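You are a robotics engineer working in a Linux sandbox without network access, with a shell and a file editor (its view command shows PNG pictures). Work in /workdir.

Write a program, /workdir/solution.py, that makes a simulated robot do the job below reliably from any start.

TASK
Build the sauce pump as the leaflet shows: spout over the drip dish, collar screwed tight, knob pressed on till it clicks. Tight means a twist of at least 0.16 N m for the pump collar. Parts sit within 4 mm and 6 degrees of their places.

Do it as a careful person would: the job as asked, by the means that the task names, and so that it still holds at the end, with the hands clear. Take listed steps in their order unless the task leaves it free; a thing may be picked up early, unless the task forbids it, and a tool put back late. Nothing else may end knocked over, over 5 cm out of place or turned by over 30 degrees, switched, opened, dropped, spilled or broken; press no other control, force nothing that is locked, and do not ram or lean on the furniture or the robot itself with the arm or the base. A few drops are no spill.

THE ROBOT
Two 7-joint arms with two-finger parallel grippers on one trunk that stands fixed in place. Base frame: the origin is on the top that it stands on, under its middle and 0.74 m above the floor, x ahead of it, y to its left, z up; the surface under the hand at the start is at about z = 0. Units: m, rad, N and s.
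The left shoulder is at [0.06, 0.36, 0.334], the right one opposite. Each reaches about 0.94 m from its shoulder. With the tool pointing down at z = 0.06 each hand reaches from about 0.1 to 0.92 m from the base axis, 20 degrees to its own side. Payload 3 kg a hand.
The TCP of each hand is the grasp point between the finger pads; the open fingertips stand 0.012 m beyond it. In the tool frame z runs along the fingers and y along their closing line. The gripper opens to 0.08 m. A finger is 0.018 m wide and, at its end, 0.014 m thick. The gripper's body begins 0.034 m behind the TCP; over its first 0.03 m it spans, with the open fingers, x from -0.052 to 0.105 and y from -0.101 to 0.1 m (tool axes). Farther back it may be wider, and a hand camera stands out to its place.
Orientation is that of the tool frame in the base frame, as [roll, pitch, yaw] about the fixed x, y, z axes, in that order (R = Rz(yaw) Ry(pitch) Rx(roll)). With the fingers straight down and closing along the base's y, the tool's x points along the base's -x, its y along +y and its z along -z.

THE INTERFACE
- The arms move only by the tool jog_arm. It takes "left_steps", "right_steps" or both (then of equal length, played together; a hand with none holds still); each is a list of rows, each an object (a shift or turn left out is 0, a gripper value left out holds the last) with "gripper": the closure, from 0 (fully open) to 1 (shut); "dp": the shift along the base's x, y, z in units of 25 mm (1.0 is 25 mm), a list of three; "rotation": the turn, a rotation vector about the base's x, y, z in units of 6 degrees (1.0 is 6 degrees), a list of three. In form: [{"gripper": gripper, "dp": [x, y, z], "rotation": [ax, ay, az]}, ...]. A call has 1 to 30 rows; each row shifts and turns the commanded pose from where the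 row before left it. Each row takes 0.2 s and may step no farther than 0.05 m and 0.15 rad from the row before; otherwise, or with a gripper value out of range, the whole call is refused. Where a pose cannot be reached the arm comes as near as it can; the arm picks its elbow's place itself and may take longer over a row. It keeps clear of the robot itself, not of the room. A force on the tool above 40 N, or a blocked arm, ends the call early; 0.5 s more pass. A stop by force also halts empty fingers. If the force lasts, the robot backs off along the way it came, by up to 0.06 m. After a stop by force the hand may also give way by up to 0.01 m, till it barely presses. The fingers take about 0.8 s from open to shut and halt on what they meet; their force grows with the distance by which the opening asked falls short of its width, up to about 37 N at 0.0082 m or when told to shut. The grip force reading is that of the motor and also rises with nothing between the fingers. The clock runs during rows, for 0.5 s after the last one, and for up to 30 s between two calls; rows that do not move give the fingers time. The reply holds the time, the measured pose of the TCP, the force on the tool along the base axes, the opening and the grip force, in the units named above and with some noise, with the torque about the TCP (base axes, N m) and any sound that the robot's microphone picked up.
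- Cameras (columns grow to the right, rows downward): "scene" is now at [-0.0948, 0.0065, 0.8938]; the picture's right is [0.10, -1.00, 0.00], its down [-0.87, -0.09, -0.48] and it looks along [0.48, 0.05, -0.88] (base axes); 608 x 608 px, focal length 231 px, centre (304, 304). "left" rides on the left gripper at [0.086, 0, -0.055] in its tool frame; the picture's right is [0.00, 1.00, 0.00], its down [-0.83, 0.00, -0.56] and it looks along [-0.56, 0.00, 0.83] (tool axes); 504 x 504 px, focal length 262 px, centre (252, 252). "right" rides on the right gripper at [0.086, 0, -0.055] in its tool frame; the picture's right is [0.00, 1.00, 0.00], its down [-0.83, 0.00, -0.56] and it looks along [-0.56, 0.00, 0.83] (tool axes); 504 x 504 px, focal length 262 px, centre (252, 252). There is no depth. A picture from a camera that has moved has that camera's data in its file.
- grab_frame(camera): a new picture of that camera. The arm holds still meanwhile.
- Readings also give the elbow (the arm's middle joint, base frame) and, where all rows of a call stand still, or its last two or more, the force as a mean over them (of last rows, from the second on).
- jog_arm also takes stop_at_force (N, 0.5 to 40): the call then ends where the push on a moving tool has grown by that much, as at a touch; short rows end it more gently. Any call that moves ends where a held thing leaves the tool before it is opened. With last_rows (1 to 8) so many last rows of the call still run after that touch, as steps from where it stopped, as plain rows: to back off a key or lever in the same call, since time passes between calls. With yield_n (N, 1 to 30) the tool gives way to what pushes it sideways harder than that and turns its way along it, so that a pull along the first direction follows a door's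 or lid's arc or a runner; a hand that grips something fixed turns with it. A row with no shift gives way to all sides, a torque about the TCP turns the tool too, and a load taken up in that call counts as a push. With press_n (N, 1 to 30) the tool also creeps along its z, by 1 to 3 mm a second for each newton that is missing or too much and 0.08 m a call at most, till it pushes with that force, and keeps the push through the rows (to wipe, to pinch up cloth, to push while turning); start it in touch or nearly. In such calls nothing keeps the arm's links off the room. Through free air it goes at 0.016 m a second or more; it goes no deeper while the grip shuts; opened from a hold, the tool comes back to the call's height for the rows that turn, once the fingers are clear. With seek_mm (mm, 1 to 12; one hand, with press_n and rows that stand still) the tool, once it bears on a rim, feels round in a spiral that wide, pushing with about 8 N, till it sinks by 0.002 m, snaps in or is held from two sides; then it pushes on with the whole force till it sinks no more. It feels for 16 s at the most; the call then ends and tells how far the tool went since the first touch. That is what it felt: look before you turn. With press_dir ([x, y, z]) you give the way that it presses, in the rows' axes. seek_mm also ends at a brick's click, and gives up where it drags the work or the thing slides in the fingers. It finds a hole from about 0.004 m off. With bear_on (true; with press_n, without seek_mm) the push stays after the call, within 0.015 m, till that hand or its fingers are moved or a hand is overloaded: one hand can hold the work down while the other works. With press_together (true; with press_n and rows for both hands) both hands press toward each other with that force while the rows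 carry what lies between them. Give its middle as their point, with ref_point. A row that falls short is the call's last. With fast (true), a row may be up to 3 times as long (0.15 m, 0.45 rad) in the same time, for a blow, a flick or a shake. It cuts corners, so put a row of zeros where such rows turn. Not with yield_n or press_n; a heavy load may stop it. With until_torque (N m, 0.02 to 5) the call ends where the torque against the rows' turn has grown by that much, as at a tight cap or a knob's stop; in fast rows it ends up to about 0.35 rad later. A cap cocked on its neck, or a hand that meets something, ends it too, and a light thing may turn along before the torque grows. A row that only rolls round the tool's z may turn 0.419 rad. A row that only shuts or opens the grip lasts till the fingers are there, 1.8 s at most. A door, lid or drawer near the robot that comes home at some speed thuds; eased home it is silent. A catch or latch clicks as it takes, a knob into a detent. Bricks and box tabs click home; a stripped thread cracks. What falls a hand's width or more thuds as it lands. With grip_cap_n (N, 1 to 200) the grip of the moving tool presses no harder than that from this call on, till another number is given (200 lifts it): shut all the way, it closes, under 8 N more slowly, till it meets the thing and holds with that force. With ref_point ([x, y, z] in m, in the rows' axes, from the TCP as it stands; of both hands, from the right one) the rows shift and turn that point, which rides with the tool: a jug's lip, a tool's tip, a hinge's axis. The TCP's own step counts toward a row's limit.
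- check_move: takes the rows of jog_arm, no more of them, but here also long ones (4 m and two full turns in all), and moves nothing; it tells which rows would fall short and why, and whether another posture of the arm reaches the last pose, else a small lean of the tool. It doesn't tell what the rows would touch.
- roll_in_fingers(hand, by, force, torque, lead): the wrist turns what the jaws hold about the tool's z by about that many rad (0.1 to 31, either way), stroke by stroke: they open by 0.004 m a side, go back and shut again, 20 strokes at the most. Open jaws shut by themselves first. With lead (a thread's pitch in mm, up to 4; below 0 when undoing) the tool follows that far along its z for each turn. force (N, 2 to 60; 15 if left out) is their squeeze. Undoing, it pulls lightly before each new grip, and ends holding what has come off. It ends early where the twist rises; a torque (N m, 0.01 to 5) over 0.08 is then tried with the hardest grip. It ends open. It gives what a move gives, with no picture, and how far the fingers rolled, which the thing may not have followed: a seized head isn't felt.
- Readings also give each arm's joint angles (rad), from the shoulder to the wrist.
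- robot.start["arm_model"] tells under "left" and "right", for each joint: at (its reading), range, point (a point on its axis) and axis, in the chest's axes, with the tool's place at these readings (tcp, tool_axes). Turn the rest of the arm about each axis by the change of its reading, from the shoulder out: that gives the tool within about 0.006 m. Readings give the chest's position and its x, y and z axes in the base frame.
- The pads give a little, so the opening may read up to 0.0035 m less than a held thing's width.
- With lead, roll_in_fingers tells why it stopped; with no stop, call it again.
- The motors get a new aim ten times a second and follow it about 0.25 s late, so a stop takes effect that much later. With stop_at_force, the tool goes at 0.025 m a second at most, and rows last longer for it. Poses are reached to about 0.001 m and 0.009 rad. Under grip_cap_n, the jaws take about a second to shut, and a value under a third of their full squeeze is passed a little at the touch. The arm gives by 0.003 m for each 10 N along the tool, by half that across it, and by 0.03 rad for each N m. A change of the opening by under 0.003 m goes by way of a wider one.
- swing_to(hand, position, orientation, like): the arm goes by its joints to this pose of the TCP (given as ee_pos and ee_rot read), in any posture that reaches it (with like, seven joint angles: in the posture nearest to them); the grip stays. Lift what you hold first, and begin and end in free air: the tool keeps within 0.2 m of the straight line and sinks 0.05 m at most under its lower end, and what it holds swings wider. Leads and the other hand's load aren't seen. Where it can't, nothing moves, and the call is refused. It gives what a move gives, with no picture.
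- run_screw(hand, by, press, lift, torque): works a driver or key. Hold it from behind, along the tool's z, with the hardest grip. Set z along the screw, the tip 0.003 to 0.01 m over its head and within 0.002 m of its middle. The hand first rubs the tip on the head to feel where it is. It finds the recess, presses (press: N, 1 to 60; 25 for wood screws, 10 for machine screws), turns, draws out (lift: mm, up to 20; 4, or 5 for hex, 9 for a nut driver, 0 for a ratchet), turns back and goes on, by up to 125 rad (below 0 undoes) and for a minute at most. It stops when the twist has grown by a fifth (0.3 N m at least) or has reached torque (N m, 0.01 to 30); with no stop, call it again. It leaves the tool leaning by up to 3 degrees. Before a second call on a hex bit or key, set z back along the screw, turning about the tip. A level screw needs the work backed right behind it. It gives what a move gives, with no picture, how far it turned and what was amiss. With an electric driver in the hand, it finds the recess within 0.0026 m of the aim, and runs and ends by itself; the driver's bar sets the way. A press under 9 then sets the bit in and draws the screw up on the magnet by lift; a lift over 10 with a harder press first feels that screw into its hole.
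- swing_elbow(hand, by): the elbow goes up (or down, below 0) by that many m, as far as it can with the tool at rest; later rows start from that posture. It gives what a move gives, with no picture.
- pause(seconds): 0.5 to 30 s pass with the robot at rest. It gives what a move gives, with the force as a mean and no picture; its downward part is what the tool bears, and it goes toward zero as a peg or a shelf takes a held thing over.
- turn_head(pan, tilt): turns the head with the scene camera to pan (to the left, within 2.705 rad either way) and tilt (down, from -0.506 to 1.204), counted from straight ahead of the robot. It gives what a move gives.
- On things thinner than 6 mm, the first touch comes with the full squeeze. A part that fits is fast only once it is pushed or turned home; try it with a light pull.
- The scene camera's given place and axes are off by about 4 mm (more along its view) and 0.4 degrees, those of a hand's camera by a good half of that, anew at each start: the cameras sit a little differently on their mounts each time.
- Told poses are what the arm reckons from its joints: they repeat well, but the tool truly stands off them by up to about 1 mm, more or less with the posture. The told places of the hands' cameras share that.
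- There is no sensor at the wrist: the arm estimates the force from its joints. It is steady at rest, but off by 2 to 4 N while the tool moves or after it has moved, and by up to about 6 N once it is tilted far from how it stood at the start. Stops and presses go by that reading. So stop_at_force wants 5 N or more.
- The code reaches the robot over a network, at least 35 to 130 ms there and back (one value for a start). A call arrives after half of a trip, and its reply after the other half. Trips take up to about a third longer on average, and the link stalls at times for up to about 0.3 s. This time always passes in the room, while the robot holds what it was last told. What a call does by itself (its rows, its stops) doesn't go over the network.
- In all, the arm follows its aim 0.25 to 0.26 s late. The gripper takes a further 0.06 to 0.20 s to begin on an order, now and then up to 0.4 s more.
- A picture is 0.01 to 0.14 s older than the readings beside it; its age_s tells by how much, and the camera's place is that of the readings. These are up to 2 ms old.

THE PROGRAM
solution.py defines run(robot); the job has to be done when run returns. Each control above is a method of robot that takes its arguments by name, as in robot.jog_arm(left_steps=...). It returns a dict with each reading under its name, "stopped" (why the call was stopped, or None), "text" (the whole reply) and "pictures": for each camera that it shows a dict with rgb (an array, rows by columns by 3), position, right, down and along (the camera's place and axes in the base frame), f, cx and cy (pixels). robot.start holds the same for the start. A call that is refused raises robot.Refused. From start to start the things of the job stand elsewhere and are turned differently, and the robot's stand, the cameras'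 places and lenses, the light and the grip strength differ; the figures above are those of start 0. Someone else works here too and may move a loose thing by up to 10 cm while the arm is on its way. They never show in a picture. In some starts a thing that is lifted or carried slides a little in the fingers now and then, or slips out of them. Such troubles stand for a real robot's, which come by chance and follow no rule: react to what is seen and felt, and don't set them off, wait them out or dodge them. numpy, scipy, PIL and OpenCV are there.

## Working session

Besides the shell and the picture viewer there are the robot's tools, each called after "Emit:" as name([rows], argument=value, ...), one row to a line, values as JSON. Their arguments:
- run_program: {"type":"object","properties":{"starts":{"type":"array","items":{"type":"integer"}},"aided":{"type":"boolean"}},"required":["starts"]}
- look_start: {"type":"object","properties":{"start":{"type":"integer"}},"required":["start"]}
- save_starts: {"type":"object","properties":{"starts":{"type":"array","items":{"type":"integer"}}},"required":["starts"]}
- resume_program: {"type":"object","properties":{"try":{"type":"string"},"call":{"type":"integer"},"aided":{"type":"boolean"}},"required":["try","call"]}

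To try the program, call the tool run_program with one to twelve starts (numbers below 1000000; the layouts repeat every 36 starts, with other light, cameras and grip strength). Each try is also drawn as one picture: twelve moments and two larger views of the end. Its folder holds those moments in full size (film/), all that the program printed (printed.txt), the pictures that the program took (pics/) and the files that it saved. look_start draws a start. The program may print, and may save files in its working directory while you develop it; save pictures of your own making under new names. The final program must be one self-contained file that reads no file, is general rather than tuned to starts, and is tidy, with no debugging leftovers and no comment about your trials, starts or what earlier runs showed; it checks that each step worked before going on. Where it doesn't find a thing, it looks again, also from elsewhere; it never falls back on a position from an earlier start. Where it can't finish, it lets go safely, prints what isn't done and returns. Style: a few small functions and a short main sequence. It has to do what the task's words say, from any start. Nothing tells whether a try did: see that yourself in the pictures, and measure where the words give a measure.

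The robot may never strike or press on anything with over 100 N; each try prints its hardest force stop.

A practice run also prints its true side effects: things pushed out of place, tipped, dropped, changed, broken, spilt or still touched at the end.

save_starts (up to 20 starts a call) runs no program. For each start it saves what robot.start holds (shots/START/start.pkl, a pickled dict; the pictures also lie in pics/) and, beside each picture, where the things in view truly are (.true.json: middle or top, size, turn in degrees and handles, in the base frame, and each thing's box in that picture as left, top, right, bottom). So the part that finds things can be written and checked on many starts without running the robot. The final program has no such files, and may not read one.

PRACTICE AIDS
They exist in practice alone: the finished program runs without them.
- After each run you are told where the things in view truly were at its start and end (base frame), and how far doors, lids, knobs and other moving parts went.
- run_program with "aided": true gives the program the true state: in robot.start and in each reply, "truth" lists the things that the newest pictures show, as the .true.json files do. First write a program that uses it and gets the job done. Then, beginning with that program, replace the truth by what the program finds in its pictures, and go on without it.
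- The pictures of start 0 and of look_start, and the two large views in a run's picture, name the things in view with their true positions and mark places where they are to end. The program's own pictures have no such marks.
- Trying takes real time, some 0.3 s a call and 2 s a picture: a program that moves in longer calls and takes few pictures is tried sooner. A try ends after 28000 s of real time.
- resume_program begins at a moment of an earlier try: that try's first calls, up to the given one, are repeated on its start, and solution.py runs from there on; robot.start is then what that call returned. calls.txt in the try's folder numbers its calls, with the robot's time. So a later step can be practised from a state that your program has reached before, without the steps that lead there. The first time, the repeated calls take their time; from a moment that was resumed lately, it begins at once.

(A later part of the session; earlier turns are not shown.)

Emit:
run_program(starts=[7,1], aided=true)

```text
start 7: the program ran to its end; ended at 720 s after 419 calls; force stops 0; side effects: none; picture: runs/019_start7/film.png
truly, at the start (base frame, m): pump stand middle [0.313, 0.085, 0.05], turned -88.0 degrees; sauce jar middle [0.409, 0.386, 0.066], turned 88.0 degrees; pump body middle [0.311, 0.24, 0.078], turned -90.0 degrees; valve ball middle [0.399, -0.032, 0.008], turned -126.0 degrees; pump spring middle [0.411, -0.126, 0.046], turned 99.0 degrees; pump plunger middle [0.181, -0.273, 0.052], turned 146.0 degrees; pump collar middle [0.137, -0.205, 0.009], turned -14.0 degrees; pump knob middle [0.37, -0.204, 0.023], turned -59.0 degrees; pump leaflet middle [0.592, 0.115, 0.133], turned -93.0 degrees; pump jar board middle [0.332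, 0.29, 0.024], turned -90.0 degrees; pump parts board middle [0.351, -0.195, 0.014], turned -95.0 degrees; press base middle [0.432, -0.49, 0.051], turned -90.0 degrees
truly, at the end (base frame, m): pump stand middle [0.313, 0.085, 0.05], turned -88.0 degrees; sauce jar middle [0.344, 0.086, 0.073], turned 90.0 degrees; pump body middle [0.323, 0.086, 0.097], turned -91.0 degrees; pump plunger middle [0.344, 0.087, 0.162], turned 91.0 degrees; pump collar middle [0.344, 0.086, 0.166], turned 160.0 degrees; pump knob middle [0.37, -0.204, 0.023], turned -59.0 degrees; pump leaflet middle [0.592, 0.115, 0.133], turned -93.0 degrees; pump jar board middle [0.332, 0.29, 0.024], turned -90.0 degrees; pump parts board middle [0.351, -0.195, 0.014], turned -95.0 degrees
4]  
[402  690.6] #91 sight_built body moved [0.8 1.9 0.1] [-0.   0.  -4.6] sup 0.77 rat 0.61 | err [ 2.5  0.9 -0.5] tilt 0.7/0 yaw 179/-91.0
[403  691.9]     R jog_arm 1 [  0.4  -0.3 -10. ]  {'stop_at_force': 15} -> [345.2  85.6 240.5] w57.8 F [-0.6  0.4  1.4]  
[404  693.1]     R jog_arm 1 [ -0.1   0.9 -14.4]  {'stop_at_force': 15} -> [345.4  86.8 227. ] w57.8 F [0.7 0.  1.1]  
[405  693.1] #92 sight_built body moved [-0.1 -0.3  0.4] [-0.  0. -0.] sup 0.78 rat 0.61 | err [ 2.4  0.6 -0.1] tilt 0.7/0 yaw 179/-91.0
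[406  694.4]     R jog_arm 1 [ -0.4  -0.6 -10. ]  {'stop_at_force': 15} -> [345.3  86.6 216.8] w57.8 F [1.8 0.4 1.1]  
[407  696.2]     R jog_arm 2 [ -0.3  -0.4 -30.4]  {'stop_at_force': 15} -> [344.3  86.3 186.2] w57.8 F [ 0.4 -0.4  0.3]  
[408  698.8]     R jog_arm 10 [ 0.7 -0.1 -9.8]  {'stop_at_force': 5} -> [345.6  86.4 180.2] w57.8 F [1.4 0.4 0.9] stopped in row 10 (right hand): the force on the tool changed by as much as was asked; the commanded pose now lies on the row's line, as far along as the tool got 
[409  699.6]     R jog_arm 1 [0.  0.  0.5]  {'stop_at_force': 15} -> [345.6  86.4 180.2] w57.8 F [1.4 0.4 0.4]  
[410  700.8]     R jog_arm 1 [0 0 0] 0.30000000000000004 {'grip_cap_n': 200} -> [344.6  86.2 180. ] w55.9 F [1.8 0.7 0.4]  
[411  702.8]     R jog_arm 7 [0 0 0]   -> [344.9  86.1 180. ] w55.9 F [1.5 0.8 0.7]  
[412  704.5]     R jog_arm 1 [0 0 0] 1.0 {'grip_cap_n': 200} -> [344.7  86.2 179.9] w44.5 F [1.5 0.4 0.5]  
[413  706.8]     R jog_arm 24 [0 0 0]  {'until_torque': 0.2} -> [344.4  86.3 179.8] w44.5 F [ 1.3 -0.1  0.9] stopped in row 6 (right hand): the torque grew by the amount asked; the commanded pose is now the measured one 
[414  707.7]     R jog_arm 1 [0 0 0] 0.30000000000000004 {'grip_cap_n': 200} -> [344.5  86.3 179.9] w55.5 F [1.6 0.1 1.3]  
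[415  708.5]     R jog_arm 1 [0 0 0]   -> [344.4  86.3 179.9] w55.5 F [1.7 0.1 1.5]  
[416  710.0]     R jog_arm 1 [0 0 0] 1.0 {'grip_cap_n': 200} -> [344.4  86.3 179.9] w44.5 F [1.8 0.3 0.9]  
[417  715.4]     R jog_arm 18 [0 0 0]  {'until_torque': 0.3} -> [344.2  87.1 180. ] w44.5 F [1.5 1.5 1.1]  
[418  716.3]     R jog_arm 1 [0 0 0] 0.30625000000000013 {'grip_cap_n': 200} -> [344.3  86.1 180.1] w55.5 F [1.2 0.4 0.7]  
[419  719.7]     R jog_arm 4 [ 0.4 -0.3 70. ]  {'stop_at_force': 20} -> [344.8  86.2 250.3] w55.5 F [ 1.  -0.2  0. ]  
Mishap: the collar doesn't get tight.
Stopped: could not tighten the collar. Not done: tighten collar, install knob
[419  719.7] END cpu 96

start 1: the program ran to its end; ended at 666 s after 369 calls; force stops 0; side effects: none; picture: runs/019_start1/film.png
truly, at the start (base frame, m): pump stand middle [0.333, 0.063, 0.05], turned -91.0 degrees; sauce jar middle [0.286, 0.367, 0.066], turned 164.0 degrees; pump body middle [0.227, 0.206, 0.028], turned -80.0 degrees; valve ball middle [0.458, -0.064, 0.008], turned -149.0 degrees; pump spring middle [0.159, -0.228, 0.038], turned 80.0 degrees; pump plunger middle [0.308, -0.046, 0.052], turned 59.0 degrees; pump collar middle [0.44, -0.146, 0.015], turned 17.0 degrees; pump knob middle [0.21, -0.17, 0.015], turned -46.0 degrees; pump leaflet middle [0.59, 0.034, 0.133], turned -92.0 degrees; pump jar board middle [0.347, 0.293, 0.024], turned -91.0 degrees; pump parts board middle [0.332, -0.17, 0.014], turned -90.0 degrees; press base middle [0.432, -0.49, 0.051], turned -90.0 degrees
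truly, at the end (base frame, m): pump stand middle [0.333, 0.063, 0.05], turned -91.0 degrees; sauce jar middle [0.364, 0.062, 0.073], turned -91.0 degrees; pump body middle [0.343, 0.062, 0.097], turned -91.0 degrees; pump collar middle [0.364, 0.061, 0.163], turned 85.0 degrees; pump knob middle [0.365, 0.061, 0.217], turned -91.0 degrees
 {'stop_at_force': 10} -> [ 210.8 -169.6   22.9] w55.4 F [-0.3 -2.1  0.6]  
[352  642.3]     L jog_arm 1 [0 0 0] 1.0 {'grip_cap_n': 200} -> [ 211.1 -169.5   23.1] w37.1 F [ 0.6 -2.4  0.7]  
[353  642.3] #89 sight_load knob moved [-1.5 -0.1  1.3] [-0.4  0.2 -0.5] sup 0.84 rat 0.80 | err [-0.7  1.   1.7] tilt 1.3/0 yaw 34/-46.0
[354  645.6]     L jog_arm 4 [ 0.  0. 60.]  {'stop_at_force': 25} -> [ 211.1 -168.6   83.1] w37.1 F [-1.1 -2.2 -1.8]  
[355  645.6] #90 sight_load knob moved [ 0.2  0.  -0.8] [0.1 0.7 0. ] sup 0.73 rat 0.71 | err [-0.8  1.2  1.8] tilt 1.9/1 yaw 34/-46.0
[356  647.5]     L swing_to     -> [ 331.3 -157.2  235.9] w37.1 F [ 0.7 -1.9  0.9]  
[357  649.1]     L swing_to     -> [ 271.9 -125.   302.3] w37.1 F [-1.  -1.5  0.5]  
[358  651.2]     L swing_to     -> [361.9  58.1 263.5] w36.7 F [-0.6 -1.  -0.2]  
[359  651.2] #91 sight_load knob moved [-0.   0.   0.3] [-0.4 -0.  -0.3] sup 0.82 rat 0.78 | err [-0.8  1.3  2.1] tilt 0.4/2 yaw -18/-92.0
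[359  651.2] #92 sight_built plunger moved [2.2 2.7 0. ] [-3.5  0.4  0.3] sup 0.50 rat 0.41 | err [-0.4  1.3  4.6] tilt 3.5/0 yaw 177/31.0
[360  652.5]     L jog_arm 1 [ 2.1  5.2 -0.8]  {'stop_at_force': 15} -> [363.   62.6 262.2] w36.7 F [-0.3 -0.8  0.7]  
[361  653.8]     L jog_arm 1 [  0.4   0.4 -17.8]  {'stop_at_force': 8} -> [363.2  63.  244.1] w36.7 F [-0.9 -1.   0.6]  
[362  653.8] #93 sight_load knob moved [-0.1  0.1  0.2] [ 0.2  0.3 -0.2] sup 0.71 rat 0.68 | err [-1.   1.8  2.2] tilt 0.2/2 yaw -18/-91.0
[362  653.8] #94 sight_built plunger moved [0.1 0.4 0.1] [ 0.1 -0.1  0. ] sup 0.57 rat 0.46 | err [-0.3  1.7  4.7] tilt 3.5/0 yaw 177/31.0
[363  655.3]     L jog_arm 1 [ 0.3 -0.   1.1]  {'stop_at_force': 15} -> [363.3  63.1 245.4] w36.7 F [-1.1 -0.6  0.8]  
[364  656.6]     L jog_arm 1 [  0.3   0.1 -18.1]  {'stop_at_force': 8} -> [363.6  63.2 227.2] w36.7 F [ 0.1 -0.1 -0.1]  
[365  658.2]     L jog_arm 5 [0 0 0]  {'press_n': 10, 'press_dir': [0, 0, -1]} -> [364.3  62.7 225.7] w36.7 F [-1. -1. 10.]  ['heard: snap']
[366  660.4]     L jog_arm 1 [0 0 0] 0.40374999999999994 {'grip_cap_n': 200} -> [364.2  63.8 225.4] w47.5 F [ 0.1 -0.8  0.8]  
[367  663.8]     L jog_arm 4 [  9.  -14.6  67.9]  {'stop_at_force': 20} -> [371.9  48.9 289.4] w47.5 F [-0.5 -1.8 -0.8]  
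[368  663.8] #95 sight_built knob moved [ 1.7 -2.3 -1.9] [0. 0. 0.] sup 0.76 rat 0.71 | err [-1.   1.4  2.4] tilt 0.0/0 yaw 177/-91.0
[369  666.4]     L swing_to     -> [433.7 359.9 643.4] w47.5 F [-0.6 -1.8  0.9]  
[369  666.4] END cpu 80
```

```bash
cd /workdir; cut -c1-210 runs/019_start7/printed.txt | head -230
```

```text
[  1    1.8]     L jog_arm 6 [ 0.   0.  60.5]   -> [509.  195.3 400. ] w80.2 F [-0.3  0.2 -1.1]  
[  1    1.8] ===== install jar
[  2    3.5]     R swing_to     -> [ 432.6 -360.1  643.8] w80.2 F [-0.4 -0.3 -0.3]  
[  3    5.0]     L swing_to     -> [432.2 360.  644.1] w80.2 F [-0.1 -0.9  0.4]  
[  4    5.7]     L jog_arm 1 [0 0 0] 0.0 {'grip_cap_n': 200} -> [432.4 359.9 643.6] w80.2 F [ 0.  -2.2 -0.5]  
[  5    8.7]     L swing_to     -> [385.9 309.3 285.2] w80.2 F [ 0.3 -0.6  1.1]  
[  7   10.1]     L swing_to     -> [455.5 195.8 418.2] w80.2 F [0.9 1.2 0.8]  
[  8   12.5]     L swing_to     -> [343.4  -3.8 271.7] w80.2 F [ 1.4 -0.5 -0.7]  
[ 10   15.3]     L swing_to     -> [296.8 181.2 270.3] w80.2 F [-1.  -0.6 -1.4]  
[ 12   17.9]     L swing_to     -> [342.7 373.4 265.5] w80.2 F [-1.1 -1.4  0.3]  
[ 14   20.4]     L swing_to     -> [433.6 362.  644.2] w80.2 F [-0.2 -0.8 -1.7]  
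[ 15   21.2]     R jog_arm 1 [0 0 0] 0.0 {'grip_cap_n': 200} -> [ 432.3 -359.8  643.7] w80.2 F [ 0.6  0.6 -0.3]  
[ 16   24.1]     R swing_to     -> [ 385.9 -309.8  285. ] w80.2 F [0.4 0.8 1.2]  
[ 18   25.5]     R swing_to     -> [ 414.1 -207.8  333.3] w80.2 F [0.6 0.9 0.2]  
[ 19   27.1]     R swing_to     -> [343.7   6.2 271.4] w80.2 F [ 0.7 -0.6  0.6]  
[ 21   29.8]     R swing_to     -> [ 297.8 -179.9  270.3] w80.2 F [1.2 0.4 1.3]  
[ 23   32.4]     R swing_to     -> [ 343.2 -372.9  265.4] w80.2 F [0.1 0.  0.3]  
[ 25   34.9]     R swing_to     -> [ 433.3 -359.8  644.1] w80.2 F [-0.8  0.8 -0.9]  
[ 25   34.9] search leaflet 2 [0.5924 0.1154 0.    ] 
[ 25   34.9] search board 6 [ 0.3516 -0.1952  0.    ] 
[ 25   34.9] search second board 6 [0.3318 0.2911 0.    ] 
[ 25   34.9] search press 6 [ 0.4339 -0.4901  0.    ] | err [ 1.9 -0.1  0. ] tilt 0.0/0 yaw -180/-90.0
[ 25   34.9] search stand 6 [0.3422 0.0856 0.    ] | err [ 0.3 -0.5  0. ] tilt 0.0/0 yaw -178/-88.0
[ 25   34.9] search jar 5 [0.4083 0.3867 0.0079] | err [-0.6  0.6 -0.6] tilt 0.2/0 yaw -1/88.0
[ 25   34.9] search body 5 [0.3326 0.2417 0.0082] | err [ 0.8  0.8 -0.1] tilt 0.7/0 yaw -180/-90.0
[ 25   34.9] search cup 1 [0.3321 0.2405 0.    ] 
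[ 25   34.9] search knob 6 [ 0.3706 -0.2034  0.0084] | err [ 0.6  0.  -0.1] tilt 2.1/0 yaw -27/-59.0
[ 25   34.9] search collar 4 [ 0.1376 -0.2063  0.0003] | err [ 0.6 -1.2  0. ] tilt 0.6/0 yaw -0/-14.0
[ 25   34.9] search plunger 5 [ 0.1822 -0.2732  0.0001] | err [ 1.4 -0.1 -0.2] tilt 0.3/0 yaw 2/146.0
[ 25   34.9] search spring 6 [ 0.4132 -0.1293  0.0087] | err [ 1.4 -1.3  0.2] tilt 3.3/0 yaw -108/99.0
[ 25   34.9] search ball 2 [ 0.4087 -0.1233  0.0079] | err [  9.7 -91.3   7.9] tilt 0.0/0 yaw -0/-126.0
[ 25   34.9] search peg 1 [ 0.3026 -0.19    0.    ] 
[ 25   34.9] choose jar 0.6s ('left', 'axis', array([-0.26,  0.01, -0.97]), 'open', 76, np.float64(0.65))
[ 26   62.5]     L jog_arm 1 [0 0 0] 0.050000000000000044 {'grip_cap_n': 200} -> [432.7 360.7 644.1] w76.0 F [-0.7  1.   1.2]  
[ 27   64.5]     L swing_to     -> [427.  386.8 183. ] w76.0 F [-0.3 -1.1 -2. ]  
[ 28   64.5] #0 sight jar moved [ 1.1 -0.5  0.6] [-0.3  0.1  0. ] sup 0.88 rat 0.86 | err [ 0.5  0.1 -0. ] tilt 0.3/0 yaw -1/88.0
[ 29   66.0]     L jog_arm 1 [ -2.4  -0.7 -14.9]  {'stop_at_force': 15} -> [425.3 385.9 167.9] w76.0 F [-0.2  0.3 -0.5]  
[ 30   68.8]     L jog_arm 3 [-14.9   0.3 -53. ]  {'stop_at_force': 10} -> [409.7 386.1 114. ] w76.0 F [ 1.1 -0.2  0.2]  
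[ 31   70.5]     L jog_arm 1 [0 0 0] 1.0 {'grip_cap_n': 200} -> [409.7 386.1 114.1] w57.8 F [0.9 0.  0.4]  
[ 32   70.5] #1 sight_load jar moved [ 1.  -0.2  0.3] [-0.1  0.3 -0. ] sup 0.75 rat 0.74 | err [ 0.7  0.8 -0.7] tilt 0.6/0 yaw -1/89.0
[ 33   73.7]     L jog_arm 4 [ 0.  0. 60.]  {'stop_at_force': 25} -> [409.4 386.2 174.5] w57.8 F [ 0.6  0.2 -2.8]  
[ 34   73.7] #2 sight_load jar moved [-0.  -0.1  0.1] [-0.1  0.  -0.1] sup 0.76 rat 0.75 | err [ 0.8  0.6 -0.2] tilt 0.7/0 yaw -1/89.0
[ 35   75.7]     L swing_to     -> [472.1 289.1 299. ] w57.8 F [-1.6 -0.4 -2.9]  
[ 36   77.3]     L swing_to     -> [342.   87.5 231.2] w57.8 F [ 0.4 -0.5 -2.3]  
[ 37   77.3] #3 sight_load jar moved [-0.1 -0.  -0.2] [0. 0. 0.] sup 0.62 rat 0.60 | err [ 0.6  0.2 -0. ] tilt 0.0/1 yaw 2/92.0
[ 37   77.3] #4 sight_built stand moved [ 0.  -0.5 -0. ] [ 0.1  0.3 -0. ] sup 0.97 rat 0.95 | err [ 0.8 -0.  -0. ] tilt 0.3/0 yaw -178/-88.0
[ 38   78.6]     L jog_arm 1 [ 0.4 -1.3 -0.7]  {'stop_at_force': 15} -> [341.9  85.4 231.4] w57.8 F [-1.  -0.4 -2.4]  
[ 39   79.9]     L jog_arm 1 [  0.4   0.6 -19.4]  {'stop_at_force': 8} -> [342.4  86.5 211.6] w57.8 F [ 0.  -0.5 -0.6]  
[ 40   79.9] #5 sight_load jar moved [-0.2  0.1  0. ] [ 0.1  0.1 -0.1] sup 0.60 rat 0.58 | err [ 0.8  0.7 -0.4] tilt 0.2/1 yaw 2/92.0
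[ 40   79.9] #6 sight_built stand moved [-0.   0.1 -0.6] [0.  0.2 0. ] sup 0.96 rat 0.93 | err [ 0.8  0.1 -0.6] tilt 0.5/0 yaw -178/-88.0
[ 41   81.2]     L jog_arm 1 [ 0.3 -0.5  1. ]  {'stop_at_force': 15} -> [343.   85.8 212.3] w57.8 F [-1.   0.6 -2.2]  
[ 42   85.8]     L jog_arm 5 [ -0.5   0.4 -93. ]  {'stop_at_force': 8} -> [342.5  86.6 121.6] w57.8 F [ 0.6 -0.6 -0.1] stopped in row 5 (left hand): the force on the tool changed by as much as was asked; the co
[ 43   87.3]     L jog_arm 1 [0 0 0] 0.14 {'grip_cap_n': 200} -> [342.5  86.6 121.6] w68.8 F [ 0.2 -0.3  0. ]  
[ 44   90.7]     L jog_arm 4 [17.3  0.7 67.8]  {'stop_at_force': 20} -> [359.1  87.4 189.8] w68.8 F [-0.5 -0.4 -1.7]  
[ 45   90.7] #7 sight_built jar moved [0.4 0.3 1.4] [-0.  -0.  -0.1] sup 0.73 rat 0.68 | err [ 0.5  0.3 -0. ] tilt 0.0/0 yaw -178/92.0
[ 45   90.7] ===== install body
[ 45   90.7] choose body 1.6s ('right', 'axis', array([ 0.  ,  0.01, -1.  ]), 'open', 53, np.float64(0.55))
[ 46   95.2]     L swing_to     -> [433.4 360.4 643.7] w68.8 F [-0.7  0.4  0.4]  
[ 47   96.3]     R jog_arm 1 [0 0 0] 0.3375 {'grip_cap_n': 200} -> [ 433.3 -360.   643.8] w52.8 F [ 0.  -0.6 -0.1]  
[ 48   98.8]     R swing_to     -> [538.8 -57.4 464.5] w52.8 F [0.8 0.2 0.2]  
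[ 49  100.4]     R swing_to     -> [331.7 239.1 211.1] w52.8 F [ 0.2 -0.4  1.1]  
[ 50  100.4] #8 sight body moved [ 0.6  1.  -0.9] [0.4 1.  0.2] sup 0.88 rat 0.85 | err [ 1.5  1.8 -1.1] tilt 1.3/0 yaw -180/-90.0
[ 51  102.7]     R jog_arm 1 [  2.5   0.4 -16.5]  {'stop_at_force': 15} -> [335.  240.3 194.5] w52.8 F [-0.6  0.2  1.1]  
[ 52  105.5]     R jog_arm 3 [ -1.3   0.3 -55.1]  {'stop_at_force': 10} -> [333.9 240.4 138.4] w52.8 F [0.2 1.7 0. ]  
[ 53  107.0]     R jog_arm 1 [0 0 0] 1.0 {'grip_cap_n': 200} -> [333.8 240.3 138.6] w33.4 F [0.1 0.7 0.7]  
[ 54  107.0] #9 sight_load body moved [0.3 1.2 0.6] [1.1 0.6 0.7] sup 0.73 rat 0.70 | err [ 1.7  2.7 -0.8] tilt 2.5/0 yaw -179/-90.0
[ 55  110.3]     R jog_arm 4 [ 0.  0. 60.]  {'stop_at_force': 25} -> [334.1 240.1 199.6] w33.4 F [-0.1  0.2 -3.6]  
[ 56  110.3] #10 sight_load body moved [ 0.9 -2.2  1.2] [-2.4 -1.4 -1.1] sup 0.79 rat 0.76 | err [2.1 0.6 0.2] tilt 0.3/0 yaw 180/-90.0
[ 57  112.2]     R swing_to     -> [296.4 198.1 296.5] w33.4 F [ 0.6  1.4 -2.3]  
[ 58  113.6]     R swing_to     -> [343.5  86.2 280.5] w33.4 F [ 1.3 -0.3 -3.8]  
[ 59  113.6] #11 sight_load body moved [-0.6  0.6 -0.7] [0.3 0.5 0.5] sup 0.72 rat 0.46 | err [ 1.8  0.6 -0.4] tilt 0.8/0 yaw -178/-88.0
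[ 59  113.6] #12 sight_built jar moved [ 1.2 -0.  -0. ] [ 0.   0.  -0.2] sup 0.64 rat 0.50 | err [ 1.7  0.3 -0. ] tilt 0.0/0 yaw -178/92.0
[ 60  114.8]     R jog_arm 1 [ 0.8 -0.6  0.9]  {'stop_at_force': 15} -> [344.6  86.1 282.4] w33.4 F [ 1.   0.2 -3.8]  
[ 61  119.7]     R jog_arm 6 [  -0.1   -0.6 -108.5]  {'stop_at_force': 8} -> [345.2  85.1 173.3] w33.4 F [ 0.4  0.  -2.5]  
[ 62  119.7] #13 sight_load body moved [-0.2  0.5  0. ] [ 0.8  0.1 -0. ] sup 0.75 rat 0.64 | err [ 1.6  1.6 -0.5] tilt 0.9/0 yaw -179/-89.0
[ 62  119.7] #14 sight_built jar moved [ 0.   0.6 -1.7] [ 0.2 -0.1  0. ] sup 0.67 rat 0.51 | err [ 1.8  0.9 -1.8] tilt 0.2/0 yaw -178/92.0
[ 63  121.1]     R jog_arm 1 [-0.5  1.4  0. ]  {'stop_at_force': 15} -> [344.7  85.6 173.2] w33.4 F [ 0.6 -0.1 -2.9]  
[ 64  122.3]     R jog_arm 1 [ -0.2   0.6 -17.1]  {'stop_at_force': 8} -> [344.2  87.  158. ] w33.4 F [-1. -1.  4.]  
[ 65  124.3]     R jog_arm 1 [0 0 0] 0.44500000000000006 {'grip_cap_n': 200} -> [344.2  86.8 158.1] w44.5 F [0.1 0.4 0.9]  
[ 66  127.6]     R jog_arm 4 [ 0.5 -0.2 70. ]  {'stop_at_force': 20} -> [344.3  86.1 226.6] w44.5 F [ 0.3  0.9 -0.8]  
[ 67  127.6] #15 sight_built body moved [-0.4  1.4  0.6] [0.  0.3 0.1] sup 0.80 rat 0.69 | err [ 1.9  1.4 -0.9] tilt 0.3/0 yaw -178/-89.0
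[ 67  127.6] ===== install ball
[ 67  127.6] choose ball 2.2s None
[ 67  127.6] choose ball 2.1s None
Mishap: no hand can take hold of the ball.
[ 68  134.7]     R swing_to     -> [ 433.  -359.5  644.8] w44.5 F [ 0.2 -0.3  1.3]  
[ 69  135.5]     R swing_to     -> [ 433.3 -359.5  643.9] w44.5 F [-0.8 -0.3  1.1]  
[ 70  137.2]     L jog_arm 1 [0 0 0] 0.0 {'grip_cap_n': 200} -> [432.1 361.3 643.6] w79.4 F [1.1 0.1 0.4]  
[ 71  140.1]     L swing_to     -> [386.1 311.  285.1] w79.4 F [-0.6 -0.3 -0.4]  
[ 73  142.0]     L swing_to     -> [380.6  81.6 296.5] w79.4 F [ 0.9  0.1 -0.5]  
[ 74  143.0]     L swing_to     -> [342.3  -5.3 272. ] w79.4 F [-0.4  0.2 -0.2]  
[ 76  145.7]     L swing_to     -> [296.3 181.2 270.7] w79.4 F [-0.3 -1.4 -1.9]  
[ 78  148.3]     L swing_to     -> [342.2 372.9 265.4] w79.4 F [-1.1 -0.3 -2. ]  
[ 80  150.8]     L swing_to     -> [432.4 360.4 643.7] w79.4 F [ 0.5 -0.2 -0.1]  
[ 81  152.0]     R jog_arm 1 [0 0 0] 0.0 {'grip_cap_n': 200} -> [ 433.4 -359.3  643.8] w79.4 F [ 0.7  0.5 -0.2]  
[ 82  154.9]     R swing_to     -> [ 386.3 -308.5  285.5] w79.4 F [-0.6  0.2  1.2]  
[ 84  156.5]     R swing_to     -> [ 379.6 -207.8  332.6] w79.4 F [ 0.3 -0.1 -0.4]  
[ 85  157.9]     R swing_to     -> [343.    6.1 271.8] w79.4 F [ 1.   0.6 -0.5]  
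[ 87  160.6]     R swing_to     -> [ 297.6 -180.1  270. ] w79.4 F [1.  0.9 1.4]  
[ 89  163.1]     R swing_to     -> [ 343.3 -372.5  265.1] w79.4 F [ 2.7 -0.1  0.7]  
[ 91  165.6]     R swing_to     -> [ 433.6 -360.   644. ] w79.4 F [0.6 0.8 0. ]  
[ 91  165.6] search knob 6 [ 0.3704 -0.2044  0.0081] | err [ 0.6 -0.4 -0.4] tilt 0.7/0 yaw 7/-59.0
[ 91  165.6] search collar 4 [ 0.1377 -0.2063  0.0003] | err [ 0.7 -1.2  0. ] tilt 0.6/0 yaw 4/-14.0
[ 91  165.6] search plunger 6 [ 0.1821 -0.2733  0.0001] | err [ 1.2 -0.  -0.2] tilt 0.3/0 yaw 95/146.0
[ 91  165.6] search spring 6 [ 0.4128 -0.1277  0.0085] | err [ 1.3 -0.4 -0.1] tilt 2.1/0 yaw -175/99.0
[ 91  165.6] search ball 1 [ 0.4003 -0.0333 -0.0001] | err [ 1.3 -1.3 -0.1] tilt 0.0/0 yaw 3/-126.0
[ 91  165.6] choose ball 2.9s ('right', 'axis', array([-0.19,  0.17, -0.97]), 'open', 34, np.float64(1.01))
[ 92  176.9]     R jog_arm 1 [0 0 0] 0.575 {'grip_cap_n': 200} -> [ 433.4 -360.1  644. ] w33.8 F [-0.1  0.5 -0.1]  
[ 93  179.3]     R swing_to     -> [498.8 -30.  431.8] w33.8 F [-0.3 -1.4  0.3]  
[ 94  181.2]     R swing_to     -> [415.1 -46.1  84.4] w33.8 F [0.9 0.8 1. ]  
[ 95  181.2] #16 sight ball moved [ 0.   0.7 -0. ] [-0. -0. -0.] sup 0.40 rat 0.26 | err [ 1.3 -0.6 -0.2] tilt 0.0/0 yaw 3/-126.0
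[ 96  182.7]     R jog_arm 1 [ -3.5   3.2 -14.9]  {'stop_at_force': 15} -> [411.6 -43.   68.9] w33.8 F [ 1.   1.6 -0.2]  
[ 97  185.5]     R jog_arm 3 [-10.8  10.  -52.6]  {'stop_at_force': 10} -> [400.  -32.4  16.4] w33.8 F [ 1.1 -0.7  0.6]  
[ 98  186.8]     R jog_arm 1 [0 0 0] 1.0 {'grip_cap_n': 200} -> [400.1 -32.5  16.4] w14.4 F [0.4 0.1 0.8]  
[ 99  186.8] #17 sight_load ball moved [ 0.8 -0.2 -0.5] [5.  5.5 0.8] sup 0.63 rat 0.48 | err [ 1.6  0.8 -0.2] tilt 7.7/1 yaw 4/-126.0
[100  190.1]     R jog_arm 4 [ 0.  0. 60.]  {'stop_at_force': 25} -> [400.5 -32.6  77.1] w14.4 F [ 0.7  0.2 -0.3]  
[101  190.1] #18 sight_load ball moved [0.1 0.2 0.1] [0.1 0.  0. ] sup 0.59 rat 0.42 | err [ 2.1 -0.1  0.2] tilt 7.7/1 yaw 4/-126.0
[102  191.9]     R swing_to     -> [451.4 -13.  217.4] w14.4 F [0.6 0.5 0.5]  
[103  193.5]     R swing_to     -> [345.1  89.3 210.9] w14.4 F [-0.2 -0.2 -0.2]  
[104  193.5] #19 sight_load ball moved [-0.1 -0.  -0.3] [ 0.  0. -0.] sup 0.62 rat 0.59 | err [ 1.7  0.2 -0.2] tilt 0.3/8 yaw -28/-159.0
[104  193.5] #20 sight_built body moved [ 0.4 -1.   0.9] [ 0.1  0.  -0.1] sup 0.77 rat 0.68 | err [2.3 0.4 0. ] tilt 0.3/0 yaw -178/-89.0
[105  194.7]     R jog_arm 1 [-0.5 -1.2  1.4]  {'stop_at_force': 15} -> [343.8  87.8 212.6] w14.4 F [ 0.7  0.8 -0.4]  
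[106  196.0]     R jog_arm 1 [  0.5   0.  -18.5]  {'stop_at_force': 8} -> [344.3  87.7 193.8] w14.4 F [0.7 0.7 0.4]  
[107  196.0] #21 sight_load ball moved [ 0.  -0.1 -0. ] [-0. -0.  0.] sup 0.52 rat 0.50 | err [ 1.1  0.1 -0.2] tilt 0.2/8 yaw -28/-159.0
[107  196.0] #22 sight_built body moved [-0.1  0.3 -0.3] [ 0.3  0.  -0. ] sup 0.76 rat 0.68 | err [ 2.1  0.7 -0.3] tilt 0.5/0 yaw -178/-89.0
[108  197.3]     R jog_arm 1 [-0.1 -0.2  1. ]  {'stop_at_force': 15} -> [344.1  88.3 194.9] w14.4 F [ 0.6 -0.1 -0.5]  
[109  198.2]     R jog_arm 1 [ 0.1 -0.5 -8.1]  {'stop_at_force': 8} -> [344.5  87.3 186.8] w14.4 F [ 0.9  0.8 -0.1]  
[110  199.7]     R jog_arm 1 [0 0 0] 0.6825 {'grip_cap_n': 200} -> [344.5  87.3 186.9] w25.5 F [1.3 0.2 0.2]  ['heard: thud']
[111  203.1]     R jog_arm 4 [ 2.5 -9.1 69.4]  {'stop_at_force': 20} -> [347.   77.6 256.1] w25.5 F [0.5 0.9 1.3]  
[111  203.1] ===== install spring
[111  203.1] choose spring 4.3s ('left', 'axis', array([-0.08,  0.21, -0.97]), 'open', 44, np.float64(0.62))
[112  209.7]     R swing_to     -> [ 433.6 -359.8  643.8] w25.5 F [ 1.2  0.8 -0.3]  
[113  210.9]     L jog_arm 1 [0 0 0] 0.45000000000000007 {'grip_cap_n': 200} -> [432.4 360.4 643.9] w43.7 F [ 1.3 -0.3  1.4]  
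[114  212.9]     L swing_to     -> [460.  -17.7 321. ] w43.7 F [ 0.  -0.1 -1.9]  
[115  214.3]     L swing_to     -> [ 418.  -140.6  144.7] w43.7 F [-1.3  0.3 -1.2]  
[116  214.3] #23 sight spring moved [ 0.7 -3.8 -3. ] [ -3.7  -5.4 -28.6] sup 0.59 rat 0.51 | err [ 2.  -4.2 -3. ] tilt 8.0/0 yaw 157/99.0
[116  214.3] choose spring 3.5s ('left', 'axis', array([-0.06,  0.11, -0.99]), 'open', 44, np.float64(0.61))
[117  218.8]     R swing_to     -> [ 433.6 -359.4  643.8] w25.5 F [0.5 1.  0.1]  
[118  219.6]     L jog_arm 1 [0 0 0] 0.45000000000000007 {'grip_cap_n': 200} -> [ 416.6 -139.3  144.3] w43.7 F [-0.4 -1.  -1.6]  
[119  220.6]     L swing_to     -> [ 414.1 -133.   143.2] w43.7 F [ 0.8 -0.8 -0.7]  
[120  220.6] #24 sight spring moved [ 0.7 -0.3  0.1] [ 0.3 -0.8  0.8] sup 0.51 rat 0.40 | err [ 2.7 -4.5 -2.9] tilt 8.1/0 yaw 158/99.0
[121  222.1]     L jog_arm 1 [ -0.5   0.  -15.7]  {'stop_at_force': 15} -> [ 414.5 -134.1  127.1] w43.7 F [-1.  -0.8  0.4]  
[122  224.8]     L jog_arm 3 [ -3.    6.5 -54.3]  {'stop_at_force': 10} -> [ 411.3 -127.3   72.2] w43.7 F [-1.  -1.2  0.6]  
[123  226.8]     L jog_arm 1 [0 0 0] 1.0 {'grip_cap_n': 12} -> [ 411.2 -127.3   72.1] w25.1 F [-0.9 -1.7  0.2]  
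[124  226.8] #25 sight_load spring moved [-2.6  3.6  2.2] [ 4.   3.1 -0.8] sup 0.52 rat 0.48 | err [ 0.2 -0.8 -1. ] tilt 3.0/0 yaw 157/99.0
[125  230.0]     L jog_arm 4 [ 0.  0. 60.]  {'stop_at_force': 25} -> [ 411.8 -127.3  132.9] w25.1 F [-0.9 -0.6 -4.3]  
[126  230.0] #26 sight_load spring moved [-0.1  0.1  0.2] [ 0.3  0.4 -0.2] sup 0.58 rat 0.52 | err [ 0.3 -0.2 -0.6] tilt 2.6/0 yaw 157/99.0
[127  231.8]     L swing_to     -> [371.8 -54.9 236.5] w25.1 F [ 0.2 -1.1 -1.7]  
[128  233.2]     L swing_to     -> [346.8  86.2 255. ] w25.1 F [ 0.5 -1.1 -2.3]  
[129  233.2] #27 sight_load spring moved [ 1.1 -0.6 -0.5] [-0.7 -1.  -0. ] sup 0.39 rat 0.36 | err [ 1.3 -1.  -0.7] tilt 1.3/2 yaw -178/124.0
[129  233.2] #28 sight_built body moved [-2.1  0.3  2.2] [-0.1 -0.1  0.3] sup 0.62 rat 0.35 | err [-0.  1.  2.] tilt 0.4/0 yaw -178/-89.0
[130  234.4]     L jog_arm 1 [-3.1 -0.   2.4]  {'stop_at_force': 15} -> [343.8  85.8 257.7] w25.1 F [-0.3 -1.  -1.9]  
[131  235.7]     L jog_arm 1 [  0.    0.6 -18.2]  {'stop_at_force': 8} -> [343.9  86.9 239.2] w25.1 F [ 0.4 -0.6 -0.6]  
[132  235.7] #29 sight_load spring moved [ 1.8 -1.1 -6.2] [-4.7 -7.5  2.7] sup 0.46 rat 0.44 | err [ 3.6 -2.1 -7.8] tilt 8.9/4 yaw -175/125.0
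[132  235.7] #30 sight_built body moved [-0.5  0.4  1.8] [ 0.2  0.2 -0.5] sup 0.62 rat 0.30 | err [-0.5  1.4  3.8] tilt 0.7/0 yaw -178/-89.0
[133  237.3]     L jog_arm 2 [ 2.3 -2.4  8.9]  {'stop_at_force': 15} -> [345.9  85.3 248.4] w25.1 F [-1.  -1.3 -2.4]  
[134  239.1]     L jog_arm 3 [  0.3  -0.7 -56.3]  {'stop_at_force': 8} -> [346.5  84.  229.3] w25.1 F [-0.1 -0.6 -1.6] stopped in row 2 (left hand): the force on the tool changed by as much as was asked; the co
[135  240.9]     L jog_arm 2 [ 0.   0.  31.9]  {'stop_at_force': 25} -> [345.9  84.  261.3] w24.7 F [-0.8 -0.8 -3.2]  
[136  240.9] #31 sight_load spring moved [-3.4  2.3  1.9] [ 6.2  9.4 -1.1] sup 0.51 rat 0.48 | err [-1.1  0.9 -8.5] tilt 11.4/15 yaw -179/124.0
[137  242.3]     L swing_to     -> [343.9  86.3 264.8] w24.7 F [-0.6 -0.1 -1.3]  
[138  242.3] #32 sight_load spring moved [ 1.  -0.4  6.9] [ 1.1 -0.7 -1.1] sup 0.52 rat 0.50 | err [ 1.9 -0.4 -1.4] tilt 1.3/4 yaw -180/126.0
[138  242.3] #33 sight_built body moved [-0.6  0.3  0.4] [0.  0.1 0.1] sup 0.61 rat 0.38 | err [-1.1  1.7  4.2] tilt 0.8/0 yaw -178/-89.0
[139  243.6]     L jog_arm 1 [-0.5  0.6 -6.9]  {'stop_at_force': 15} -> [343.9  86.9 258.2] w24.7 F [ 0.2 -0.4 -1.1]  
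[140  244.9]     L jog_arm 1 [ -0.7   0.1 -18.5]  {'stop_at_force': 8} -> [342.7  87.1 239.9] w24.7 F [ 0.2 -0.2  0.5]  
[141  244.9] #34 sight_load spring moved [-1.1  0.9 -0.5] [4.5 5.4 4.3] sup 0.46 rat 0.44 | err [ 0.8  0.2 -1.9] tilt 6.7/4 yaw -174/128.0
[141  244.9] #35 sight_built body moved [-0.2 -0.   0.1] [ 0.1  0.3 -0.1] sup 0.62 rat 0.28 | err [-1.3  1.7  4.2] tilt 1.1/0 yaw -178/-89.0
[142  246.5]     L jog_arm 2 [-1.1  1.2  1.7]  {'stop_at_force': 15} -> [342.1  88.1 241.1] w24.7 F [ 0.2 -0.4 -2.1]  
[143  249.3]     L jog_arm 3 [ -0.1  -0.1 -55.7]  {'stop_at_force': 8} -> [342.   88.1 184.6] w24.7 F [-0.1 -1.5  0.2]  
[144  250.3]     L jog_arm 1 [0 0 0] 0.5537500000000001 {'grip_cap_n': 200} -> [342.   88.1 184.6] w35.7 F [-0.1 -1.2  0. ]  ['heard: thud']
[145  253.6]     L jog_arm 4 [ 1.7 -0.4 70. ]  {'stop_at_force': 20} -> [343.6  87.9 255.5] w35.7 F [-1.3 -0.9 -0.7]  
[145  253.6] ===== install plunger
[145  253.6] choose plunger 7.0s ('left', 'axis', array([-0.41, -0.29, -0.86]), 'open', 30, np.float64(0.88))
[146  261.4]     R swing_to     -> [ 433.3 -359.6  643.8] w25.5 F [ 0.4  0.4 -0.5]  
[147  262.4]     L jog_arm 1 [0 0 0] 0.625 {'grip_cap_n': 200} -> [343.5  88.  255.3] w29.6 F [-0.2 -0.8 -0.5]  
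[148  265.1]     L swing_to     -> [ 212.2 -251.8  144.9] w29.6 F [-0.1 -0.3 -1.7]  
[149  265.1] #36 sight plunger moved [-2.4  0.9  0.4] [-0.2  0.9 -0.1] sup 0.78 rat 0.56 | err [-1.2  0.8  0.2] tilt 1.2/0 yaw 95/146.0
[150  266.6]     L jog_arm 1 [ -6.7  -3.7 -13.5]  {'stop_at_force': 15} -> [ 204.9 -254.2  131.4] w29.6 F [ 0.7  0.1 -0.5]  
[151  269.4]     L jog_arm 3 [-23.5 -17.  -46.8]  {'stop_at_force': 10} -> [ 181.3 -271.7   85.1] w29.6 F [-0.4 -0.3 -0.9]  
[152  270.5]     L jog_arm 1 [0 0 0] 1.0 {'grip_cap_n': 200} -> [ 181.4 -271.6   85. ] w11.4 F [-0.5 -0.2 -0.8]  
[153  270.5] #37 sight_load plunger moved [0.5 0.5 0.6] [-0.6  0.9 -0.1] sup 0.86 rat 0.68 | err [-0.8  1.   1.1] tilt 2.1/0 yaw 94/146.0
[154  273.8]     L jog_arm 4 [ 0.  0. 60.]  {'stop_at_force': 25} -> [ 181.1 -271.7  144.4] w11.4 F [-1.2  0.  -3.7]  
[155  273.8] #38 sight_load plunger moved [ 0.2  0.2 -0. ] [-0.3  0.6 -0. ] sup 0.78 rat 0.73 | err [-0.5  1.1  1. ] tilt 2.8/0 yaw 94/146.0
[156  276.1]     L swing_to     -> [343.4 -53.4 279.3] w11.4 F [-0.9 -2.6 -2.5]  
[157  278.1]     L swing_to     -> [340.8  88.4 278.2] w11.4 F [ 0.2 -1.8 -2.8]  
[158  278.1] #39 sight_load plunger moved [0.2 0.2 0. ] [-0.1  0.  -0.2] sup 0.64 rat 0.15 | err [-0.4  1.3  1. ] tilt 0.2/3 yaw 62/114.0
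[158  278.1] #40 sight_built body moved [ 1.4  0.3 -1.9] [-0.1 -0.1 -0.1] sup 0.72 rat 0.59 | err [0.2 2.  2.3] tilt 0.9/0 yaw -178/-89.0
[159  279.3]     L jog_arm 1 [ 1.9 -1.3 -2. ]  {'stop_at_force': 15} -> [342.8  86.7 276.3] w11.4 F [-0.7 -0.6 -2.3]  
[160  280.6]     L jog_arm 1 [ -0.3   0.7 -18.5]  {'stop_at_force': 8} -> [342.9  87.7 257.7] w11.4 F [-0.5 -0.1 -0.5]  
[161  280.6] #41 sight_load plunger moved [-0.1  0.1 -0. ] [-0.  -0.2 -0.1] sup 0.66 rat 0.16 | err [-0.2  1.6  0.9] tilt 0.2/3 yaw 62/114.0
[161  280.6] #42 sight_built body moved [ 0.2 -0.1 -0.4] [-0.2 -0.3  0.1] sup 0.76 rat 0.61 | err [0.3 1.9 1.9] tilt 0.6/0 yaw -178/-89.0
[162  282.0]     L jog_arm 1 [-0.4 -0.5  0.8]  {'stop_at_force': 15} -> [341.7  86.9 258.4] w11.4 F [-0.5  0.6 -0.9]  
[163  283.2]     L jog_arm 4 [  0.8   0.6 -63.9]  {'stop_at_force': 8} -> [342.9  87.6 251.2] w11.4 F [-0.9 -0.5 -1.2] stopped in row 1 (left hand): the force on the tool changed by as much as was asked; the co
[164  284.7]     L jog_arm 2 [ 0.   0.  22.4]  {'stop_at_force': 25} -> [341.9  87.8 273.6] w11.4 F [ 0.2 -1.1 -4.2]  
[165  284.7] #43 sight_load plunger moved [0.  0.1 0.1] [0.2 0.1 0.2] sup 0.65 rat 0.16 | err [0.1 1.3 0.8] tilt 0.1/3 yaw 62/114.0
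[166  285.9]     L swing_to     -> [342.1  88.7 275.3] w11.4 F [ 0.4 -2.2 -3.2]  
[167  285.9] #44 sight_load plunger moved [ 0. -0. -0.] [ 0. -0. -0.] sup 0.64 rat 0.16 | err [-0.3  1.2  0.7] tilt 0.2/3 yaw 62/114.0
[167  285.9] #45 sight_built body moved [-0.1 -0.2 -0.4] [-0.1 -0.1  0. ] sup 0.76 rat 0.61 | err [0.2 1.8 1.5] tilt 0.4/0 yaw -178/-89.0
[168  287.3]     L jog_arm 1 [ 0.4 -1.  -0.3]  {'stop_at_force': 15} -> [342.6  87.9 275.5] w11.4 F [-1.4 -2.2 -3.6]  
[169  288.6]     L jog_arm 1 [ -0.4  -0.3 -18.4]  {'stop_at_force': 8} -> [341.4  87.  257.5] w11.4 F [ 0.4 -0.1 -1.6]  
[170  288.6] #46 sight_load plunger moved [ 0.2 -0.1  0. ] [0.2 0.  0.1] sup 0.67 rat 0.17 | err [-0.5  1.4  0.9] tilt 0.5/3 yaw 61/113.0
[170  288.6] #47 sight_built body moved [ 0.2 -0.1  0.2] [-0.1 -0.1  0. ] sup 0.78 rat 0.61 | err [0.4 1.7 1.7] tilt 0.2/0 yaw -178/-89.0
[171  290.0]     L jog_arm 1 [0.6 0.9 0.7]  {'stop_at_force': 15} -> [342.3  87.9 257.6] w11.4 F [-0.1 -1.7 -2.6]  
[172  293.1]     L jog_arm 4 [ -0.3  -0.1 -63.3]  {'stop_at_force': 8} -> [341.9  88.  195.2] w11.4 F [-1.2 -1.3 -0.3]  
[173  294.1]     L jog_arm 1 [0 0 0] 0.72 {'grip_cap_n': 200} -> [342.   88.  194.2] w22.4 F [-0.5 -1.8 -2.2]  
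[174  297.5]     L jog_arm 4 [33.2  1.7 61.6]  {'stop_at_force': 20} -> [375.7  89.6 256.7] w22.4 F [-2.  -0.9 -2.2]  
[175  297.5] #48 sight_built plunger moved [ 1.7 -0.  -0.1] [0.3 0.6 0. ] sup 0.54 rat 0.14 | err [-0.3  1.1  1.5] tilt 0.6/0 yaw -178/113.0
[175  297.5] ===== install collar
[175  297.5] choose collar 8.3s ('left', 'axis', array([-0.15, -0.22, -0.96]), 'open', 64, np.float64(0.66))
[176  306.9]     R swing_to     -> [ 433.3 -359.6  643.8] w25.5 F [-0.2 -0.9 -0.7]  
[177  308.1]     L jog_arm 1 [0 0 0] 0.19999999999999996 {'grip_cap_n': 200} -> [375.3  89.8 256.3] w64.6 F [-1.3 -0.7 -1.8]  
[178  310.4]     L swing_to     -> [472.4  80.5 257.3] w64.6 F [-0.4  0.6 -1.3]  
[179  312.5]     L swing_to     -> [ 147.9 -189.3   87.2] w64.6 F [ 0.8 -0.7  1. ]  
[180  312.5] #49 sight collar moved [-2.2  1.   0.8] [ 1.  -0.4 -0.2] sup 0.92 rat 0.76 | err [-1.5 -0.2  0.8] tilt 0.5/0 yaw 3/-14.0
[181  313.9]     L jog_arm 1 [ -4.1  -4.1 -14.1]  {'stop_at_force': 15} -> [ 144.1 -193.2   73. ] w64.6 F [ 1.3 -0.6 -0.9]  
[182  316.7]     L jog_arm 3 [ -8.3 -11.5 -53. ]  {'stop_at_force': 10} -> [ 136.  -204.5   19.2] w64.6 F [ 0.2 -2.2 -1.1]  
[183  318.4]     L jog_arm 1 [0 0 0] 1.0 {'grip_cap_n': 200} -> [ 136.1 -204.5   19.2] w45.2 F [-0.2 -2.1 -1.1]  
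[184  318.4] #50 sight_load collar moved [-0.1  0.3  1.1] [-0.1  0.2  0.1] sup 0.87 rat 0.70 | err [-1.2  0.1  1.4] tilt 0.3/0 yaw 4/-14.0
[185  321.6]     L jog_arm 3 [ 0.  0. 60.]  {'stop_at_force': 25} -> [ 136.2 -205.    80.4] w45.2 F [-0.1 -0.3 -1.3]  
[186  321.6] #51 sight_load collar moved [0.1 0.1 0.1] [ 0.2 -0.1 -0.1] sup 0.93 rat 0.55 | err [-1.4  1.1  0.9] tilt 0.6/0 yaw 4/-14.0
[187  324.6]     L swing_to     -> [416.   89.2 291.5] w45.2 F [-0.3 -1.2 -1.9]  
[188  327.4]     L swing_to     -> [342.6  88.5 255.8] w45.2 F [-0.1 -0.2 -1.5]  
[189  327.4] #52 sight_load collar moved [ 0.2 -0.1 -0. ] [-0.  -0.1 -0. ] sup 0.86 rat 0.39 | err [0.2 1.3 1.7] tilt 0.2/1 yaw -88/-105.0
[189  327.4] #53 sight_built plunger moved [0.7 0.1 0.2] [ 0.7 -0.2 -0.1] sup 0.52 rat 0.48 | err [0.5 1.2 1.7] tilt 1.0/0 yaw -178/113.0
[190  328.6]     L jog_arm 1 [ 2.6 -1.9  0. ]  {'stop_at_force': 15} -> [345.2  87.4 255.5] w45.2 F [-1.4 -0.9 -1.1]  
[191  329.8]     L jog_arm 1 [  0.5  -0.3 -17.8]  {'stop_at_force': 8} -> [345.8  86.8 238.2] w45.2 F [ 0.2 -0.2 -0.7]  
[192  329.8] #54 sight_load collar moved [-0.1  0.1 -0.1] [ 0.1  0.  -0. ] sup 0.82 rat 0.48 | err [-0.4  1.   1.2] tilt 0.3/1 yaw -88/-105.0
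[192  329.8] #55 sight_built plunger moved [ 0.5 -0.2  0.7] [ 0.3  0.  -0.1] sup 0.52 rat 0.48 | err [1.  1.  2.4] tilt 1.3/0 yaw -178/113.0
[193  331.1]     L jog_arm 1 [ 0.7 -0.1  1.2]  {'stop_at_force': 15} -> [346.3  86.5 239.8] w45.2 F [-0.3 -1.  -0.4]  
[194  333.5]     L jog_arm 3 [  0.    0.  -47.3]  {'stop_at_force': 8} -> [346.7  86.3 206.5] w45.2 F [-1.6  0.6  0.3] stopped in row 3 (left hand): the force on the tool changed by as much as was asked; the co
[195  335.9]     L jog_arm 3 [ 0.   0.  47.3]  {'stop_at_force': 25} -> [346.1  86.9 253.3] w45.2 F [-0.6 -0.5 -2.7]  
```

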